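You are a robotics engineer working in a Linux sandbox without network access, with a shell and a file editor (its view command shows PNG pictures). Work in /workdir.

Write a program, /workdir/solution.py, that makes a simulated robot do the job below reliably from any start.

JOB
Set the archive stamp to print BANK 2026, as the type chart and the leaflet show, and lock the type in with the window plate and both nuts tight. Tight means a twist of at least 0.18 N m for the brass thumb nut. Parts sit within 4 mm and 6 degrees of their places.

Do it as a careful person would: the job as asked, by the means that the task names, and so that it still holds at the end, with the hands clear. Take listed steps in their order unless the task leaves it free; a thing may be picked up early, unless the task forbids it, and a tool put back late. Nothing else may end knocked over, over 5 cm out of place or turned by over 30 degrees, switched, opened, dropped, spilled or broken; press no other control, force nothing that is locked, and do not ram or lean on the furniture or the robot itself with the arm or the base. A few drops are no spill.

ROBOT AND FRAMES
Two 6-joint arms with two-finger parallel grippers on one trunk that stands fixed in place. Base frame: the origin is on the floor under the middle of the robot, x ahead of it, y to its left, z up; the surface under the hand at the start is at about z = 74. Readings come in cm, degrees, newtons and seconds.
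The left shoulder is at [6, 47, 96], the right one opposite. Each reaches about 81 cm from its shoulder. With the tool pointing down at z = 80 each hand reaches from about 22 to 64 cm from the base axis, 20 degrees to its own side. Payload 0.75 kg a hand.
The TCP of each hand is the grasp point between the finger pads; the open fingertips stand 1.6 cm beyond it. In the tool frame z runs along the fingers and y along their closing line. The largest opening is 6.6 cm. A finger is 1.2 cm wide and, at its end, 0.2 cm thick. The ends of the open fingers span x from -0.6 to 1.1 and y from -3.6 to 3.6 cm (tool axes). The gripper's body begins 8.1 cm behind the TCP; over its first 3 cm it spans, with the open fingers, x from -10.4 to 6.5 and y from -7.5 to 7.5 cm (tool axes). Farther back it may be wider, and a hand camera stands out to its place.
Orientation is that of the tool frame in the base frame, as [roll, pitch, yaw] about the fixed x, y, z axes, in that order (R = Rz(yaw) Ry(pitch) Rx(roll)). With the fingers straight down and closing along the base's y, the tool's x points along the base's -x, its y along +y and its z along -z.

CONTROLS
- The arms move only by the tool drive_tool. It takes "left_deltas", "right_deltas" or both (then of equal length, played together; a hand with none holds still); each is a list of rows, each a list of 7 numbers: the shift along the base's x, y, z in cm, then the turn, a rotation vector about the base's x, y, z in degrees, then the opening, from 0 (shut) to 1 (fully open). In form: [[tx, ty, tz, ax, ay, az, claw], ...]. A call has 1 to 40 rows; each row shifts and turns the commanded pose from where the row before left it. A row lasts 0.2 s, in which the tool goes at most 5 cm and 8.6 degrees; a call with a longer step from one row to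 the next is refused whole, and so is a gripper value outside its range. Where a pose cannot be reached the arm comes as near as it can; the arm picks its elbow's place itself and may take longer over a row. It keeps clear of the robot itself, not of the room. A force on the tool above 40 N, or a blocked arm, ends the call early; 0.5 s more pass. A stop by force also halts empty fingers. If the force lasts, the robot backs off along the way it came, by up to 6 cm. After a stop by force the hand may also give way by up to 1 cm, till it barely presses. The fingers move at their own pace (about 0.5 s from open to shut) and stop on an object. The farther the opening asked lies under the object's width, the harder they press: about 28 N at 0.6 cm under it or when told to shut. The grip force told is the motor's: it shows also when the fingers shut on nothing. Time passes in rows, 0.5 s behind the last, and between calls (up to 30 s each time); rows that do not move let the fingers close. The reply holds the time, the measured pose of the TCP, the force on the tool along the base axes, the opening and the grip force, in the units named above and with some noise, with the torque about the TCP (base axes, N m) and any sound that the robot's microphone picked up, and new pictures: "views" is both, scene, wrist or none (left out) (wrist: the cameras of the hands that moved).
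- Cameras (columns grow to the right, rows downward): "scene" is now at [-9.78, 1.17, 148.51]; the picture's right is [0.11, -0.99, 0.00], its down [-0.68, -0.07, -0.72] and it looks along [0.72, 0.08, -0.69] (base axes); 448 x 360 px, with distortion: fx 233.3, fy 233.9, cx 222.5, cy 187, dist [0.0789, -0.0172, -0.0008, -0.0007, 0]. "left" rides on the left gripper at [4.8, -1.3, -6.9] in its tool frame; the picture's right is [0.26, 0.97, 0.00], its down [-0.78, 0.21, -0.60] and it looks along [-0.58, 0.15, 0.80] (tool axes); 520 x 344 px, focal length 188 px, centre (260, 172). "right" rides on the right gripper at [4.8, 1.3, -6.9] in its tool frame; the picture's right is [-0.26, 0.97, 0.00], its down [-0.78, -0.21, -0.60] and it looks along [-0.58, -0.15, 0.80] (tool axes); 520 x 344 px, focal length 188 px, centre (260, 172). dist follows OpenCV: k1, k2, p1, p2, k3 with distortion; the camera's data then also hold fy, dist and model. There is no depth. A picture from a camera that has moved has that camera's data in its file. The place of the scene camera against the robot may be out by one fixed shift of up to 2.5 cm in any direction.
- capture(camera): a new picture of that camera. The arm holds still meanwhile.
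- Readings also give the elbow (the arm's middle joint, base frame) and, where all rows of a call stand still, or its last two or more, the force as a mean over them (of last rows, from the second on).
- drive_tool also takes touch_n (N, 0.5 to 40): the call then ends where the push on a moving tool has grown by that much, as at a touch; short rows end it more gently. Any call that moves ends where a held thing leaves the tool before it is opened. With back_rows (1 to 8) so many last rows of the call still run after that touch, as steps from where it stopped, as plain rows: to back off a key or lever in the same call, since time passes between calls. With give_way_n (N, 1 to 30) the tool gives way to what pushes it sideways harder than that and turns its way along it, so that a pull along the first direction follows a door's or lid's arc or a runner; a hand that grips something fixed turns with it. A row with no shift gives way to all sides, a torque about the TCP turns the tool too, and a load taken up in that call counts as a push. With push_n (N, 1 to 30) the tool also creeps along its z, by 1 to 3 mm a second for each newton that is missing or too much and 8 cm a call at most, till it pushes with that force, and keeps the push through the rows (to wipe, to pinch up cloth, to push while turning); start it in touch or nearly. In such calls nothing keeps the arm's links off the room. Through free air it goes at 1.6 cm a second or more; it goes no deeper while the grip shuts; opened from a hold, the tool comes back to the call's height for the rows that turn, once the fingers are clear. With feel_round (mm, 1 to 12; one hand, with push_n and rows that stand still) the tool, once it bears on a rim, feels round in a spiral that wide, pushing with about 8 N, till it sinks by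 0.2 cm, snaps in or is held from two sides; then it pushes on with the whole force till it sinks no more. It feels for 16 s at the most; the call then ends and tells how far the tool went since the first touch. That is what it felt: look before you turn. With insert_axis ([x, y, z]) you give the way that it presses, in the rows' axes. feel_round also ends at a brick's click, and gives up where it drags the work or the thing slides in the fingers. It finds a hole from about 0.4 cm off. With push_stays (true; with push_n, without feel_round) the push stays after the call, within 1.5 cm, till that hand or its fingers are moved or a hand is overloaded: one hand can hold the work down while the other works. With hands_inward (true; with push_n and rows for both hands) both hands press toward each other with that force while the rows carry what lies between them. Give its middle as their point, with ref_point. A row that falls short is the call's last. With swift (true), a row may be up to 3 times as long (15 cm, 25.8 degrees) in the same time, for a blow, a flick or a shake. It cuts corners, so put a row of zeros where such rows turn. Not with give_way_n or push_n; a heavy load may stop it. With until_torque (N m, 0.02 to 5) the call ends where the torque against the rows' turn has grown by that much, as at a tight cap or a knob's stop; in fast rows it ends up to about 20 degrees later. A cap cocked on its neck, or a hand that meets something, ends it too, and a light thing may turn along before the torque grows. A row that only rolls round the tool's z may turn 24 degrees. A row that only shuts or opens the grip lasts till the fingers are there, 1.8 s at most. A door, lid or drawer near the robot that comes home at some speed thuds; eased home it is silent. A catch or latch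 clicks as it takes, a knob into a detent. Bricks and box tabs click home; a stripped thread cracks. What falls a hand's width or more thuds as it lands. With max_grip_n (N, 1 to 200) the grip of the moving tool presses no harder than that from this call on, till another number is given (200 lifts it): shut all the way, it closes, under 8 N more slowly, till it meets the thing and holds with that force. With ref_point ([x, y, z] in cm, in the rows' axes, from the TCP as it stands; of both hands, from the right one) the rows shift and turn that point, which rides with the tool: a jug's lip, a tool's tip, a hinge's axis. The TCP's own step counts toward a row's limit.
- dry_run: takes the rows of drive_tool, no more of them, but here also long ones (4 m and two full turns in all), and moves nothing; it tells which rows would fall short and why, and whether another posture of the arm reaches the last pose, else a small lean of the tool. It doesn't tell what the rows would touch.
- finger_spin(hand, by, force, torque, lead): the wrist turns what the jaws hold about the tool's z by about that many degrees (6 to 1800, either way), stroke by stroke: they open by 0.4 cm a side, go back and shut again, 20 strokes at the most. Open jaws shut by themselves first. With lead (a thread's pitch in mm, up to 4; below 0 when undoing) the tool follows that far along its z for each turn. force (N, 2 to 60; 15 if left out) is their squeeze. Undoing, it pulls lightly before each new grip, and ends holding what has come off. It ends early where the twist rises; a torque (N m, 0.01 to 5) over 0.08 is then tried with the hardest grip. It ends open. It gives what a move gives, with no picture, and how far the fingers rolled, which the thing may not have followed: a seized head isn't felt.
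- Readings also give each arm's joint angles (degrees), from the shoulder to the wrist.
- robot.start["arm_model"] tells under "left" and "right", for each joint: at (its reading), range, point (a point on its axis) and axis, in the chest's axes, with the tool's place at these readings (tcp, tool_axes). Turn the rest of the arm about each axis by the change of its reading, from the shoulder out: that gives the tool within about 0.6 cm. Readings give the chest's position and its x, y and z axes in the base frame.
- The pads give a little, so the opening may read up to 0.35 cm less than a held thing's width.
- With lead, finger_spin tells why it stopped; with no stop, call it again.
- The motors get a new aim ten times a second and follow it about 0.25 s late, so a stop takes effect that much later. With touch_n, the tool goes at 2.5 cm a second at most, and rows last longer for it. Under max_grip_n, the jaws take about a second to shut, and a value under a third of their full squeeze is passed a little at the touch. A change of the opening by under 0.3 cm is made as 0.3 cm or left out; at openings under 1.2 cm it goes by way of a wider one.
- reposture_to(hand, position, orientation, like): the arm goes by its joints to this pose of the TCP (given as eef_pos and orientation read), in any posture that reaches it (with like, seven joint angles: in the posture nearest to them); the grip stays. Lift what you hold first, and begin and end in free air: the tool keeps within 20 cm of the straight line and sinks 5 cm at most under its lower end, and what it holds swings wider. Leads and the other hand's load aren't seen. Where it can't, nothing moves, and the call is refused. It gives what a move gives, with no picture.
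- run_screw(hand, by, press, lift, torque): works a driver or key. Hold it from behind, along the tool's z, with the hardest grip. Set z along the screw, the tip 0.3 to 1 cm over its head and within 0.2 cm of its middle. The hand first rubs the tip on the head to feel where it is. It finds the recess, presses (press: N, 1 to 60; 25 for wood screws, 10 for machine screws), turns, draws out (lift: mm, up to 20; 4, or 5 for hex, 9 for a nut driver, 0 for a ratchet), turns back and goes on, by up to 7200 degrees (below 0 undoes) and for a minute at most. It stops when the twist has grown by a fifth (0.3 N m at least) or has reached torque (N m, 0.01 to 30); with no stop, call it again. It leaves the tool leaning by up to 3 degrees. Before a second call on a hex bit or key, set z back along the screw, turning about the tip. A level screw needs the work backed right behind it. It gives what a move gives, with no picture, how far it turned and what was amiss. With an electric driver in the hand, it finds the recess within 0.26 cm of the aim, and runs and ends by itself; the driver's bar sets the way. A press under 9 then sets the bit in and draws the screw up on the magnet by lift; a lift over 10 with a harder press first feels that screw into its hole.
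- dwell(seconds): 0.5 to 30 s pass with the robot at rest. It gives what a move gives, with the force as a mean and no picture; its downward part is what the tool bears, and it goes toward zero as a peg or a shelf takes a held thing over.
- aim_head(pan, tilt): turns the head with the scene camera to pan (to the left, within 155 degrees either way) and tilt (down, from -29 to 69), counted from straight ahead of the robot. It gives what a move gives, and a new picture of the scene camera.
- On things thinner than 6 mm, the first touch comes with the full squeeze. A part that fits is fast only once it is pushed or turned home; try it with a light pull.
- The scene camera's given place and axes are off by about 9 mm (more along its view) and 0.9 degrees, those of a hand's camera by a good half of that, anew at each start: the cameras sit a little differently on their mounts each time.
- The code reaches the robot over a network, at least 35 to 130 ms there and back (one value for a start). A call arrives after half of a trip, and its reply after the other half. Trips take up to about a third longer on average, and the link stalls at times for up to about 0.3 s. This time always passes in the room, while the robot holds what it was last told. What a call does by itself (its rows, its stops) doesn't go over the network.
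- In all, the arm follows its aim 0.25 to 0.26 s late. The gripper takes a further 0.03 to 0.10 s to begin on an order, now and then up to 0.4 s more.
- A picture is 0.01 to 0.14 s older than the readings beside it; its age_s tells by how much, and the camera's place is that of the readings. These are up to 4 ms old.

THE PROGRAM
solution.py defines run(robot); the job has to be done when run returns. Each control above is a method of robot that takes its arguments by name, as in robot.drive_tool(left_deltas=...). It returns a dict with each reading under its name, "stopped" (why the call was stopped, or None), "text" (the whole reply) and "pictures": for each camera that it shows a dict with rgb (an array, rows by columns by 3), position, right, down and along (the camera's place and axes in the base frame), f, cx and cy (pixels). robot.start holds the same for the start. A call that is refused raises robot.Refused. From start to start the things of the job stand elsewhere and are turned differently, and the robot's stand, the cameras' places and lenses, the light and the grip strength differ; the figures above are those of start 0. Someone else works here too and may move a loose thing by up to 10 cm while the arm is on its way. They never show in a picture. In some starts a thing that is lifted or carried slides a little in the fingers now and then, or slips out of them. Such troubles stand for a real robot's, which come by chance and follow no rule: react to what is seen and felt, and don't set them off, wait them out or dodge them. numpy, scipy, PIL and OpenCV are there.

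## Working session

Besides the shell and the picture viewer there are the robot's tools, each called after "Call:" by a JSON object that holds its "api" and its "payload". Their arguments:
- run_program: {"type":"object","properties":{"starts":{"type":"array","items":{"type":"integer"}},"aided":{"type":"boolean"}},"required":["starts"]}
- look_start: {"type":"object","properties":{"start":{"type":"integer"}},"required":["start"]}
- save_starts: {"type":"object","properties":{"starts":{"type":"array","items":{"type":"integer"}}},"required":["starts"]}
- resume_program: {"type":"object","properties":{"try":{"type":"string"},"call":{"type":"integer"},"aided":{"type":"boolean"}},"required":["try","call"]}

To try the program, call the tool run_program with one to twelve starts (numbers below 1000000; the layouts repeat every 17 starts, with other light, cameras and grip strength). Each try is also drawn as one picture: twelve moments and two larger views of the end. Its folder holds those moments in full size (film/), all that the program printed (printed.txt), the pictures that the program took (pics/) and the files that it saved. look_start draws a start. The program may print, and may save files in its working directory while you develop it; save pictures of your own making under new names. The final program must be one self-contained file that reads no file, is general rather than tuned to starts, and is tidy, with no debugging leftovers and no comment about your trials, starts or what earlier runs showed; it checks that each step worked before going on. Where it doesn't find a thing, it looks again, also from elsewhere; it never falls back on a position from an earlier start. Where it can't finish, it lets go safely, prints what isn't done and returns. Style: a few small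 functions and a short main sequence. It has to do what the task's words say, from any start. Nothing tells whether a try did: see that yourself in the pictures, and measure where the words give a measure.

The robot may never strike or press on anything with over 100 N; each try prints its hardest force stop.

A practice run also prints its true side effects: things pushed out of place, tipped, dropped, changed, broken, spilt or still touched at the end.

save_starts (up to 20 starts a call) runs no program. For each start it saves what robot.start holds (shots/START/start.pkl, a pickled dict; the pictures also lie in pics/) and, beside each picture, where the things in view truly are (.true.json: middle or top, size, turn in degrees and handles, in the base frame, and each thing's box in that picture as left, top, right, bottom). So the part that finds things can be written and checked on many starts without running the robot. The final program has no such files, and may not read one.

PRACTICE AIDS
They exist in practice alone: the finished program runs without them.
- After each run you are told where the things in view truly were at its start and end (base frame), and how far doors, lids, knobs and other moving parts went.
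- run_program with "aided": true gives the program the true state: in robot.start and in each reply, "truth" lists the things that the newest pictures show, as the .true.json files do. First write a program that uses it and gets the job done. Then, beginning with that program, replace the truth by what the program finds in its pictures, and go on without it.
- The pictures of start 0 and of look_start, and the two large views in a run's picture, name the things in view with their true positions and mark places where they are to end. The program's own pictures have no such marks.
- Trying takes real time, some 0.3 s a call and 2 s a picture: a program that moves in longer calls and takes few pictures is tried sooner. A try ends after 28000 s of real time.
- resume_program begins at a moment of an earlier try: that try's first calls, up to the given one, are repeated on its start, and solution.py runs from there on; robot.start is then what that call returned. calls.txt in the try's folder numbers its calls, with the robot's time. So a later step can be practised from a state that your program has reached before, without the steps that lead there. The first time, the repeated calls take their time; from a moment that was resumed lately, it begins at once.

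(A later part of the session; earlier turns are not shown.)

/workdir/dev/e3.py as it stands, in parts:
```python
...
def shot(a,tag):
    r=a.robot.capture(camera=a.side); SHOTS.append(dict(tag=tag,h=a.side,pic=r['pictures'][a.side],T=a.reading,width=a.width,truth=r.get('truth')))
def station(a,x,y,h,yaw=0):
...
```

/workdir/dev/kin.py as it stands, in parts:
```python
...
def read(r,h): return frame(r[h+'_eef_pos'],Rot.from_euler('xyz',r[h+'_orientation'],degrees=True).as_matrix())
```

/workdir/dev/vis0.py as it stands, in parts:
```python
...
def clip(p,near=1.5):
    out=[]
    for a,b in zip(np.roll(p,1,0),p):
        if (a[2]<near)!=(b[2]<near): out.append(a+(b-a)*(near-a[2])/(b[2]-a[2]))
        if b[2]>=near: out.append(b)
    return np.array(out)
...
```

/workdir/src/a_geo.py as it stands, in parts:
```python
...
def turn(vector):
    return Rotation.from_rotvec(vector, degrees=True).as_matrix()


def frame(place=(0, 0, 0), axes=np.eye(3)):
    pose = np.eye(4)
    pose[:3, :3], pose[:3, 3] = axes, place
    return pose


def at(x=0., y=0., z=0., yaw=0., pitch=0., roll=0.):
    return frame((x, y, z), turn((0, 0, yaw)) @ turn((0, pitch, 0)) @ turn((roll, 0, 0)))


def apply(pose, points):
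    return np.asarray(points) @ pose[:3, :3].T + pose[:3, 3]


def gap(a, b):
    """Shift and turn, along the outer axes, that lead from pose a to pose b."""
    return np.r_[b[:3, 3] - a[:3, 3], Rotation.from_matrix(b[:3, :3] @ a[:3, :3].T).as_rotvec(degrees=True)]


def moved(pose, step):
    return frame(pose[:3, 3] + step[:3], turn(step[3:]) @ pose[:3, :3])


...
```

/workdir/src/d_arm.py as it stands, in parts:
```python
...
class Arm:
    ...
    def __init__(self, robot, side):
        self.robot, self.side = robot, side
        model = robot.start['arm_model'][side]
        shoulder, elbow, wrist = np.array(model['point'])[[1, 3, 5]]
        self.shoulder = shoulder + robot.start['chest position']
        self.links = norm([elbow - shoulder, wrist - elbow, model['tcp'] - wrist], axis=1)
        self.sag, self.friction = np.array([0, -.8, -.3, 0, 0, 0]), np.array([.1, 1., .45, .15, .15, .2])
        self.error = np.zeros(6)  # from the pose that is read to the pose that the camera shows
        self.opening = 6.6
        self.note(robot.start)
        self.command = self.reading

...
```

View /workdir/tmp/a.png

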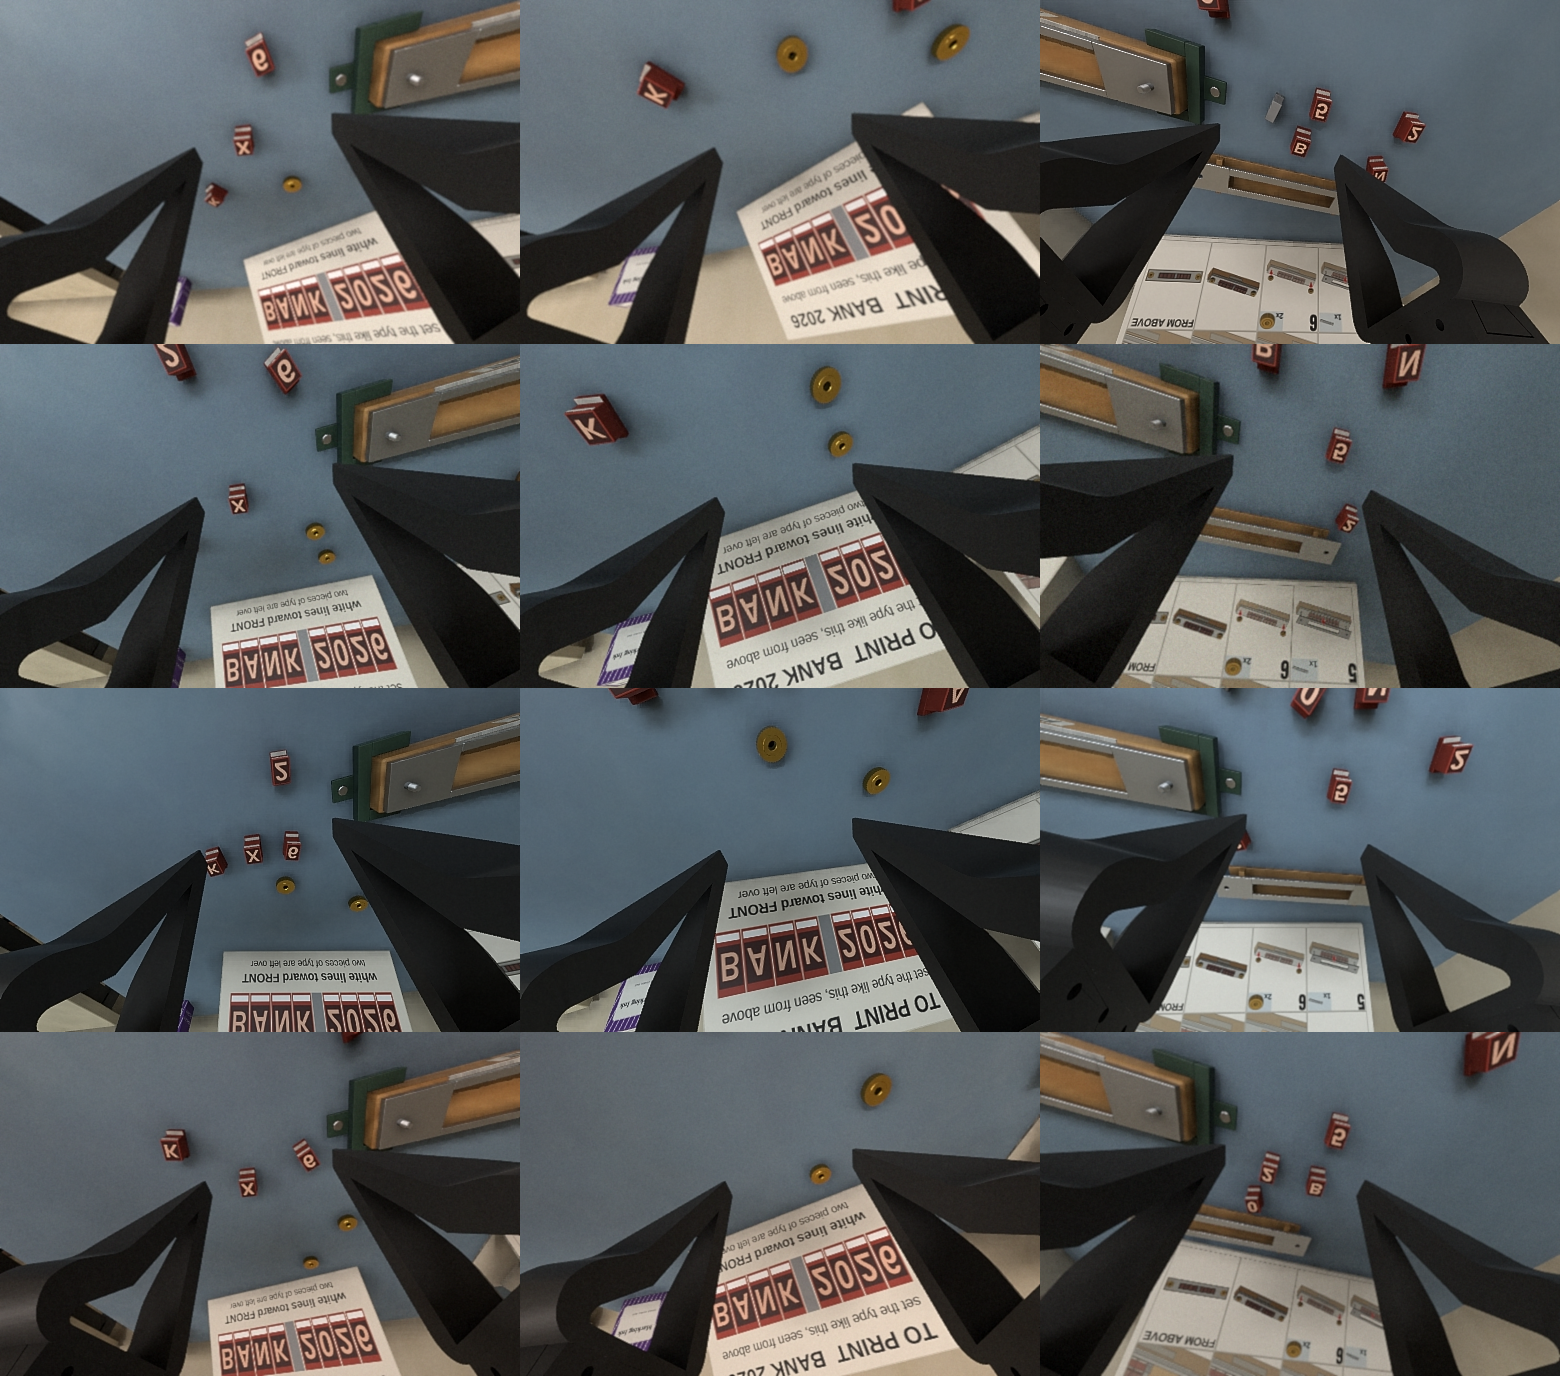

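```bash
cd /workdir && cat > src/b_models.py <<'E'


# ---------------------------------------------------------------- the shapes of the things
# Origins lie in the middle of the underside; x points to the back, y to the left.

TABLE, STEEL, WOOD, GREEN, BLACK = (98, 116, 128), (120, 118, 112), (160, 112, 60), (36, 54, 38), (35, 35, 35)
RED, WHITE, DARK, INK, BRASS = (125, 42, 34), (195, 192, 185), (62, 40, 38), (215, 170, 140), (140, 105, 35)
FLOOR, RIM, HALF_WIDTH, HALF_LENGTH = 2.92, 3.65, 1.55, 7.5  # the channel in the block
STUD_Y, STUD_TOP, PLATE_THICKNESS, REST_HEIGHT = 11.3, 5.1, .4, 1.3
WIDTH = dict(B=1.8, A=1.9, N=1.9, K=1.8, X=1.9, spacer=1., **dict.fromkeys('0256', 1.6))
STROKES = {  # the mirrored faces of the type, as pairs of y and x in tenths of a millimetre
    'B': [[-45, 4, 16, 4, 37, 23, 38, 48, 14, 59, -47, 59, -47, -54, 16, -54, 41, -47, 48, -22, 35, -3, 11, 5]],
    'A': [[53, -60, 9, 63, -8, 63, -52, -59], [30, -20, -32, -20]],
    'N': [[45, 66, 48, -58, 33, -56, -36, 63, -52, 67, -48, -57]],
    'K': [[-43, 60, -44, -55], [40, 60, -30, -7], [-3, 6, 45, -56]],
    'X': [[47, 68, -52, -64], [-48, 71, 53, -66]],
    '0': [[-2, 72, 23, 64, 35, 31, 35, -25, 21, -56, -2, -63, -25, -56, -39, -25, -40, 30, -29, 62, -4, 72]],
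    '2': [[-38, 44, -28, 61, -1, 68, 28, 61, 37, 38, 24, 10, -37, -47, -45, -63, 43, -61]],
    '5': [[35, 66, -35, 66, -39, 2, 4, 16, 32, 8, 42, -27, 32, -55, -7, -65, -43, -44]],
    '6': [[36, 53, 4, 71, -26, 57, -40, 18, -39, -29, -23, -56, 2, -64, 30, -56, 41, -25, 30, 7, 3, 14, -29, -2]]}


class Model:
    """Flat faces, each given as its corners and its colour."""

    def __init__(self, faces):
        self.points = np.concatenate([corners for corners, _ in faces])
        self.starts = np.cumsum([0] + [len(corners) for corners, _ in faces])
        self.colours = np.float32([colour for _, colour in faces])
        normals = np.array([np.cross(corners, np.roll(corners, -1, 0)).sum(0) for corners, _ in faces])
        self.normals = normals / norm(normals, axis=1, keepdims=True)


def rect(xs, ys, z):
    """xs and ys are pairs of limits, or half sizes."""
    (x0, x1), (y0, y1) = ((-v, v) if np.isscalar(v) else sorted(v) for v in (xs, ys))
    return np.array([[x0, y0, z], [x1, y0, z], [x1, y1, z], [x0, y1, z]], float)


def ring(radius, z, y=0., corners=12):
    angles = np.arange(corners) * 2 * np.pi / corners
    return np.c_[radius * np.cos(angles), y + radius * np.sin(angles), np.full(corners, z)]


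def prism(low, high, colour, shade=.7):
    side = np.multiply(colour, shade)
    walls = [(np.array([low[i - 1], low[i], high[i], high[i - 1]]), side) for i in range(len(low))]
    return [(high, colour), (low[::-1], side)] + walls


def box(xs, ys, z0, z1, colour):
    return prism(rect(xs, ys, z0), rect(xs, ys, z1), colour)


def front(x, y, z0, z1):
    return np.array([[x, y, z0], [x, -y, z0], [x, -y, z1], [x, y, z1]])


def window(outer, inner, z0, z1):
    """A steel frame with bevelled long edges."""
    faces = []
    for s in (-1, 1):
        faces += box((s * inner[0], s * outer[0]), inner[1], z0, z1, STEEL)
        faces += box(outer[0], (s * inner[1], s * outer[1]), z0, z1, STEEL)
        faces += [(rect((s * x, s * (x + bevel)), y, z1 + .002), STEEL) for x, y, bevel in ((*inner, .04), (*outer, -.04))]
    return faces


def block_faces():
    faces = box(2.5, 13.1, 0, FLOOR - .2, WOOD)[2:] + prism(rect(2.5, 13.1, FLOOR - .2), rect(2.3, 12.9, FLOOR), WOOD, 1)
    faces += window((2.22, 12.8), (HALF_WIDTH, HALF_LENGTH), FLOOR, RIM)
    faces += box((-2.51, -2.22), 7.4, FLOOR - .2, FLOOR + .01, (170, 170, 165)) + [(front(-2.51, 3.4, 1, 2.3), STEEL)]
    for s in (-1, 1):
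        rings = [ring(r, z, s * STUD_Y, 10) for r, z in ((.3, RIM), (.3, 4.1), (.3, 4.95), (.2, STUD_TOP))]
        for low, high, shade in zip(rings, rings[1:], (.7, 1.2, 1.1)):
            faces += prism(low, high, STEEL, shade)
        faces += box(3.83, (s * 13.15, s * 14.5), 0, 1.14, GREEN) + box(1.25, (s * 14.5, s * 16.66), 0, .2, GREEN)
        faces += [(ring(.5, .52, s * 15.66), STEEL)]
        for xs in ((2.55, 3.83), (-2.55, -3.83)):
            faces += box(xs, (s * 9.98, s * 13.15), 0, 1.14, GREEN)
    return faces


def glyph(name, z):
    """The outline of a glyph, holes included, as one polygon."""
    canvas = np.zeros((200, 200), np.uint8)
    cv2.polylines(canvas, [np.int32(stroke).reshape(-1, 2) + 100 for stroke in STROKES[name]], False, 1, 22)
    loops = [cv2.approxPolyDP(c, 1.5, True)[:, 0] for c in cv2.findContours(canvas, cv2.RETR_LIST, 1)[0]]
    y, x = (np.concatenate([np.r_[loop, loop[:1], loops[0][:1]] for loop in loops]).T - 100) / 100
    return np.c_[x, y, np.full(len(x), z)]


def type_faces(name):
    half = WIDTH.get(name, 1.75) / 2
    if name == 'spacer':
        return box(1.5, half, 0, .73, STEEL) + box(1.1, half, .73, 2, STEEL)
    faces = box(1.5, half, 0, .73, RED) + box(1.1, half, .73, 2.6, RED)
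    faces += [(rect((-1.49, -1.1), half - .04, .735), WHITE), (front(-1.105, half - .04, 2.05, 2.39), WHITE)]
    faces += [(rect(1.035, half - .065, 2.602), DARK)]
    return faces + [(glyph(name, 2.604), INK) if name in STROKES else (rect(.75, half - .35, 2.604), (135, 100, 85))]


def plate_faces():
    holes = [(ring(.37, PLATE_THICKNESS + .002, y), (50, 55, 60)) for y in (-STUD_Y, STUD_Y)]
    return window((2.3, 12.8), (1.14, 7.54), 0, PLATE_THICKNESS) + holes


def rest_faces():
    return box(3, 11, 0, .3, WOOD) + [face for y in (-9, 9) for face in box(3, (y - .37, y + .37), .3, 1.29, WOOD)]


def nut_faces():
    faces = prism(ring(1.3, .1, 0, 20), ring(1.3, 1, 0, 20), BRASS, .65) + prism(ring(.75, 1), ring(.72, 1.1), BRASS, 1)
    return faces + [(ring(.35, 1.102), (35, 30, 15))]


def finger_faces(width):
    """The ends of both fingers, in the tool frame."""
    base = np.array([[-1.27, 0, -3], [1.89, 0, -3], [1.68, 1.71, -3], [-1.06, 1.71, -3]]) + (0, width / 2 + .1, 0)
    tip = np.array([[-.39, 0, 1.6], [.64, 0, 1.6], [.61, .2, 1.6], [-.36, .2, 1.6]]) + (0, width / 2 + .1, 0)
    return prism(base, tip, BLACK, 1) + prism(base[::-1] * (1, -1, 1), tip[::-1] * (1, -1, 1), BLACK, 1)


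def finger_hulls(width):
    """Convex sets of points that enclose the whole fingers, in the tool frame."""
    parts = ([(.64, .22, 1.6), (-.39, .22, 1.6), (-2.3, 3.1, -7.5), (1.9, 1.7, -3), (1.9, 3.1, -7.5)],
             [(1.6, 1.5, -2.2), (0, 1.7, -3), (-1, 3.4, -7.5), (2.5, 3.4, -7.5), (2.5, 2.3, -4.2), (2.25, 1.9, -3.2)])
    return [(np.r_[part, np.multiply(part, (1, 0, 1))] + (0, width / 2 + .09, 0)) * (1, s, 1)
            for part in parts for s in (-1, 1)]


MODELS = {name: Model(type_faces(name)) for name in (*WIDTH, 'type')}
MODELS.update(block=Model(block_faces()), plate=Model(plate_faces()), rest=Model(rest_faces()), nut=Model(nut_faces()))
E
cat > src/c_vision.py <<'E'


# ---------------------------------------------------------------- seeing: draw a model, compare it with the picture

CHANNELS = np.float32([[.2, .2, .2], [1, 0, -1], [.5, -1, .5]]).T  # brightness and two colour differences


def blur(image, sigma):
    return cv2.GaussianBlur(image, (0, 0), sigma)


def grow(image, size):
    return cv2.dilate(image.astype(np.float32), np.ones((size, size)))


def in_front(corners, near=1.5):
    """The part of a polygon that lies before the lens."""
    kept = []
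    for a, b in zip(np.roll(corners, 1, 0), corners):
        if (a[2] < near) != (b[2] < near):
            kept.append(a + (b - a) * (near - a[2]) / (b[2] - a[2]))
        if b[2] >= near:
            kept.append(b)
    return np.reshape(kept, (-1, 3))


def inside(corners, width, height):
    """Mask of the pixels whose middles lie in a polygon."""
    following, rows = np.roll(corners, 1, 0), np.arange(height)[:, None]
    row, edge = np.nonzero((corners[:, 1] <= rows) != (following[:, 1] <= rows))
    a, b = corners[edge], following[edge]
    column = a[:, 0] + (row - a[:, 1]) * (b[:, 0] - a[:, 0]) / (b[:, 1] - a[:, 1])
    cuts = np.sort(row * width + np.clip(np.ceil(column), 0, width).astype(int))
    return np.repeat(np.arange(len(cuts) + 1) % 2 == 1, np.diff(np.r_[0, cuts, width * height])).reshape(height, width)


class View:
    """A picture, the mask of its usable pixels, and the pose and lens (f, cx, cy) of its camera."""

    def __init__(self, rgb, valid, pose, lens):
        self.rgb, self.valid, self.pose, self.lens = rgb, valid, pose, np.array(lens)
        self.size = np.array(valid.shape[::-1])

    def pixel(self, points):
        local = apply(inv(self.pose), points)
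        return local[..., :2] / np.maximum(local[..., 2:], .5) * self.lens[0] + self.lens[1:]

    def ray(self, u, v):
        f, cx, cy = self.lens
        return np.stack([(u - cx) / f, (v - cy) / f, np.ones_like(u)], -1)

    def shows(self, points):
        """The share of the points that fall on usable pixels."""
        u, v = np.clip(self.pixel(points).round().astype(int) + 1, 0, self.size + 1).T
        return np.pad(self.valid, 1)[v, u].mean()

    def crop(self, points, step):
        """The surroundings of the points, shrunk by the factor step."""
        pixels = self.pixel(points)
        low = np.clip(pixels.min(0) - 7 * step, 0, self.size - 4 * step).astype(int)
        size = np.maximum((np.minimum(pixels.max(0) + 7 * step, self.size) - low) // step, 4).astype(int)
        part = np.s_[low[1]:low[1] + size[1] * step, low[0]:low[0] + size[0] * step]
        rgb, valid = (cv2.resize(np.float32(a[part]), size, interpolation=cv2.INTER_AREA) for a in (self.rgb, self.valid))
        return View(rgb, valid > .99, self.pose, (self.lens + np.r_[0, .5 - low]) / step - (0, .5, .5))

    def overhead(self, middle, half, scale):
        """The square round a point, as if the camera looked straight down; scale is in pixels per cm."""
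        pose, side = frame(self.pose[:3, 3], turn((180, 0, 0))), 2 * int(half * scale) + 1
        x, y, depth = apply(inv(pose), middle) * scale
        top = View(None, np.zeros((side, side)), pose, (depth, side // 2 - x, side // 2 - y))
        u, v = np.float32(self.pixel(apply(pose, top.ray(*np.indices((side, side))[::-1]) * depth / scale))).transpose(2, 0, 1)
        top.rgb, valid = (cv2.remap(np.float32(a), u, v, cv2.INTER_LINEAR) for a in (self.rgb, self.valid))
        top.valid = valid > .99
        return top

    def draw(self, bodies, zoom):
        """For each pixel of the zoomed picture, the number of the face there (0: none) and its inverse depth."""
        size, (f, cx, cy) = self.size * zoom, (self.lens + (0, .5, .5)) * zoom - (0, .5, .5)
        faces, nearness = np.zeros(size[::-1], np.int32), np.zeros(size[::-1], np.float32)
        across, down = np.float32((np.arange(size[0]) - cx) / f), np.float32((np.arange(size[1]) - cy) / f)
        number = 1
        for model, pose in bodies:
            local = inv(self.pose) @ pose
            points, normals = apply(local, model.points), model.normals @ local[:3, :3].T
            offsets = (normals * points[model.starts[:-1]]).sum(1)
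            for i in np.flatnonzero(offsets < -.02):
                corners = points[model.starts[i]:model.starts[i + 1]]
                corners = corners if corners[:, 2].min() > 1.5 else in_front(corners)
                if len(corners) < 3:
                    continue
                pixels = corners[:, :2] / corners[:, 2:] * f + (cx, cy)
                (u0, v0), (u1, v1) = np.clip([pixels.min(0), pixels.max(0) + 2], 0, size).astype(int)
                if u0 < u1 and v0 < v1:
                    a, b, c = np.float32(normals[i] / offsets[i])
                    near = np.minimum(a * across[u0:u1] + (b * down[v0:v1, None] + c), np.float32(1 / corners[:, 2].min()))
                    hit = inside(pixels - (u0, v0), u1 - u0, v1 - v0) & (near > nearness[v0:v1, u0:u1])
                    np.copyto(nearness[v0:v1, u0:u1], near, where=hit)
                    faces[v0:v1, u0:u1][hit] = number + i
            number += len(offsets)
        return faces, nearness

    def paint(self, faces, colours):
        return blur(cv2.resize(colours[faces], self.size, interpolation=cv2.INTER_AREA), .7)

    def detail(self, rgb):
        """Edges and fine marks, without the slow changes of light and shadow."""
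        weight = np.float32(self.valid)
        fine, coarse = (blur(rgb * weight[..., None], s) / (blur(weight, s)[..., None] + 1e-3) for s in (.7, 2.5))
        return (fine - coarse) @ CHANNELS * weight[..., None]


def palette(bodies):
    return np.concatenate([np.float32([TABLE])] + [model.colours for model, _ in bodies])


def compare(view, bodies, colours, recolour):
    """How well the first body matches the view, and the normal equations for a step of its pose."""
    model, pose = bodies[0]
    faces, nearness = view.draw(bodies, 3)
    middles, nearness = faces[1::3, 1::3], nearness[1::3, 1::3]
    if recolour:
        miss, numbers = (view.rgb - view.paint(faces, colours))[view.valid], middles[view.valid]
        sums = np.stack([np.bincount(numbers, channel, len(colours)) for channel in miss.T], 1)
        colours += (sums + 3 * (palette(bodies) - colours)) / (np.bincount(numbers, minlength=len(colours)) + 3)[:, None]
    drawn, seen = view.detail(view.paint(faces, colours)), view.detail(view.rgb)
    own = (middles > 0) & (middles <= len(model.colours))
    near, blocked = grow(nearness * own, 5), grow(nearness * ~own, 7)
    across, down = (cv2.Sobel(drawn, -1, *order, scale=1 / 8) for order in ((1, 0), (0, 1)))
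    used = (blocked < near * 1.02) & (grow(~view.valid, 3) == 0) & ((across ** 2 + down ** 2 + drawn ** 2).sum(2) > 1)
    allowed = 20 + (.5 if recolour else 3) * blur((drawn ** 2).sum(2), 1.5)
    weight = 1 / (1 + blur(((seen - drawn) ** 2).sum(2), 1) / allowed)[used] / 400
    across, down, near, seen, drawn = across[used], down[used], near[used], seen[used], drawn[used]
    rays, local = view.ray(*np.nonzero(used)[::-1]), inv(view.pose) @ pose
    shifts = np.stack([-across, -down, across * rays[:, :1] + down * rays[:, 1:2]], 2) @ local[:3, :3]
    shifts *= view.lens[0] * near[:, None, None]
    turns = np.radians(np.cross(apply(inv(local), rays / near[:, None])[:, None], shifts))
    slopes = np.concatenate([shifts, turns], 2).reshape(-1, 6)
    weighted = slopes.T * np.repeat(weight, 3)
    score = (seen * drawn).sum() / np.sqrt(((seen ** 2).sum() + 500) * ((drawn ** 2).sum() + 500))
    return score, weighted @ slopes, weighted @ (seen - drawn).ravel()


def fit(view, model, guess, slack, others=(), steps=(2, 1), start=None, recolour=True):
    """The score and pose of the best match near the guess; slack is how far that may be off, in the model's axes."""
    pose, prior = guess if start is None else start, np.diag(np.power(slack, -2.))
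    for step in steps:
        part, colours = view.crop(apply(pose, model.points), step), palette([(model, pose), *others])
        for count in range(8):
            score, curvature, slope = compare(part, [(model, pose), *others], colours, recolour and step <= 2)
            change = np.linalg.solve(curvature + prior, slope + prior @ gap(np.eye(4), inv(pose) @ guess))
            pose = pose @ moved(np.eye(4), change)
            if count and change @ curvature @ change < .3:
                break
    return score, pose


def search(view, parts, guesses, reach, scale):
    """Slide each guess over the table to its best match. Returns the scores and poses, the best first."""
    points = np.concatenate([apply(guesses[0] @ offset, model.points) for model, offset in parts])
    middle = (points.min(0) + points.max(0)) / 2
    half = norm(points - middle, axis=1).max() + 4 / scale
    stamp, area = view.overhead(middle, half, scale), view.overhead(middle, half + reach, scale)
    stamp.valid[:], seen, found = True, area.detail(area.rgb), []
    for guess in guesses:
        bodies = [(model, guess @ offset) for model, offset in parts]
        faces = stamp.draw(bodies, 2)[0]
        drawn = stamp.detail(stamp.paint(faces, palette(bodies)))
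        energy = cv2.matchTemplate((seen ** 2).sum(2), grow(faces[::2, ::2] > 0, 5), cv2.TM_CCORR)
        scores = cv2.matchTemplate(seen, drawn, cv2.TM_CCORR) / np.sqrt((energy + .1 * (drawn ** 2).sum()) * (drawn ** 2).sum())
        _, score, _, place = cv2.minMaxLoc(scores)
        x, y = (np.array(place) - len(scores) // 2) / scale
        found.append((score, at(x, -y) @ guess))
    return sorted(found, key=lambda match: -match[0])


def hand_view(picture, pose):
    """The view of a hand's camera, with the colours scaled so that the table has its usual one."""
    rgb = np.float32(picture['rgb'])
    table = np.median(rgb[(rgb[..., 2] > 1.1 * rgb[..., 0]) & (rgb[..., 2] > 50)], 0)
    lens = picture['f'], picture['cx'] - .5, picture['cy'] - .5
    return View(rgb * np.float32(TABLE / table), np.ones(rgb.shape[:2], bool), pose, lens)


def camera_mount(reply, side, tool):
    """Where the camera sits on the tool: as it is told, then corrected by the sight of the fingertips."""
    picture, width = reply['pictures'][side], reply[side + '_width']
    axes = Rotation.from_matrix(np.c_[picture['right'], picture['down'], picture['along']]).as_matrix()
    view = hand_view(picture, inv(tool) @ frame(picture['position'], axes))
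    light = view.rgb.max(2, keepdims=True)
    dark = np.percentile(light, 25)
    view.rgb = np.float32(BLACK + np.clip((light - dark - 8) / (100 - dark), 0, 1) * np.subtract(TABLE, BLACK))
    pixels, fingers = np.indices(view.valid.shape)[::-1].transpose(1, 2, 0), at(.17, .07, .21)
    for steps, radius in (((8, 4), 90), ((4, 2), 65), ((2, 1), 55)):
        tips = view.pixel(apply(fingers, [(0, -width / 2, 1.6), (0, width / 2, 1.6)]))
        view.valid = norm(pixels[:, :, None] - tips, axis=3).min(2) < radius
        _, fingers = fit(view, Model(finger_faces(width)), fingers, (.6, .6, .6, .1, .1, .1), steps=steps, recolour=False)
    return inv(fingers) @ view.pose
E
cat > tmp/lib.py <<'E'
import sys,pickle,time,os
for f in sorted(os.listdir('/workdir/src')):
    exec(compile(open('/workdir/src/'+f).read(),f,'exec'))
np.set_printoptions(precision=2,suppress=True,linewidth=200)
exec(open('/workdir/dev/show.py').read())
E
cat > dev/show.py <<'E'
def overlay(view,bodies,s=2):
    ids,_=view.draw(bodies,s)
    im=cv2.resize(np.clip(view.rgb*1.2,0,255).astype(np.uint8)[...,::-1],None,fx=s,fy=s,interpolation=cv2.INTER_CUBIC)
    e=(ids!=np.roll(ids,1,0))|(ids!=np.roll(ids,1,1)); im[e]=im[e]*.4+np.array([0,150,0])
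    bad=cv2.resize((~view.valid).astype(np.uint8),None,fx=s,fy=s,interpolation=0)>0; im[bad]=im[bad]*.7+(40,0,40)
    return im
def sheet(ims,out,W=1600):
    h=max(i.shape[0] for i in ims); w=max(i.shape[1] for i in ims)
    nc=max(1,min(len(ims),W//w)); nr=-(-len(ims)//nc); M=np.zeros((nr*h,nc*w,3),np.uint8)
    for k,i in enumerate(ims): M[k//nc*h:k//nc*h+i.shape[0],k%nc*w:k%nc*w+i.shape[1]]=i
    cv2.imwrite(out,M)
E
cat > tmp/v2.py <<'E'
exec(open('tmp/lib.py').read())
print({k:MODELS[k].normals[-1] for k in STROKES})
def views(st):
    S0,SH=pickle.load(open(f'runs/007_start{st}/log.pkl','rb')); M={}
    for h in ('left','right'):
        T=at(*S0[h+'_eef_pos'],*S0[h+'_orientation'][::-1]); M[h]=camera_mount(S0,h,T)
    V=[]
    for s in SH:
        v=hand_view(s['pic'],s['T']@M[s['h']]); m=np.zeros(v.valid.shape,np.uint8)
        for hull in finger_hulls(s['width']): cv2.fillConvexPoly(m,cv2.convexHull(np.int32(v.pixel(apply(s['T'],hull)).round())),1)
        v.valid=grow(m,5)==0; V.append(v)
    truth={}
    for s in SH:
        for t in s['truth']: truth[(t['name'],round(t['centre'][0]))]=t
    return V,M,list(truth.values())
if __name__=='__main__':
  ims=[];D={}
  for st in (1,2,6,9):
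    t=time.time(); V,M,tr=views(st); print(time.time()-t,M['left'][:3,3],M['right'][:3,3]); D[st]=([(v.rgb,v.valid,v.pose,v.lens) for v in V],tr)
    tot=0;W=1e-6
    for v in V:
        top=v.overhead((45,10,75.5),55,4); r=top.ray(*np.indices(top.valid.shape)[::-1]); w=(blur(np.float32(top.valid),2)**8*top.valid/norm(r,axis=2)**10)[...,None]
        tot=tot+top.rgb*w; W=W+w
    ims.append(np.uint8(np.clip(tot/W*1.2,0,255))[:,100:350,::-1])
  sheet([cv2.resize(i,None,fx=1.6,fy=1.6) for i in ims],'tmp/a.png'); pickle.dump(D,open('tmp/views.pkl','wb'))
E
python tmp/v2.py
```

```text
{'B': array([-0.,  0.,  1.]), 'A': array([ 0., -0.,  1.]), 'N': array([ 0., -0.,  1.]), 'K': array([0., 0., 1.]), 'X': array([ 0., -0.,  1.]), '0': array([ 0., -0.,  1.]), '2': array([0., 0., 1.]), '5': array([-0.,  0.,  1.]), '6': array([-0., -0.,  1.])}
0.3905014991760254 [ 5.45 -0.3  -7.8 ] [ 4.32  1.01 -6.8 ]
0.3408374786376953 [ 4.18 -1.18 -6.86] [ 4.58  0.99 -6.74]
0.37970614433288574 [ 5.07 -1.7  -7.53] [ 5.06  1.04 -6.7 ]
0.3381791114807129 [ 4.29 -0.92 -6.69] [ 4.79  0.76 -7.4 ]
```

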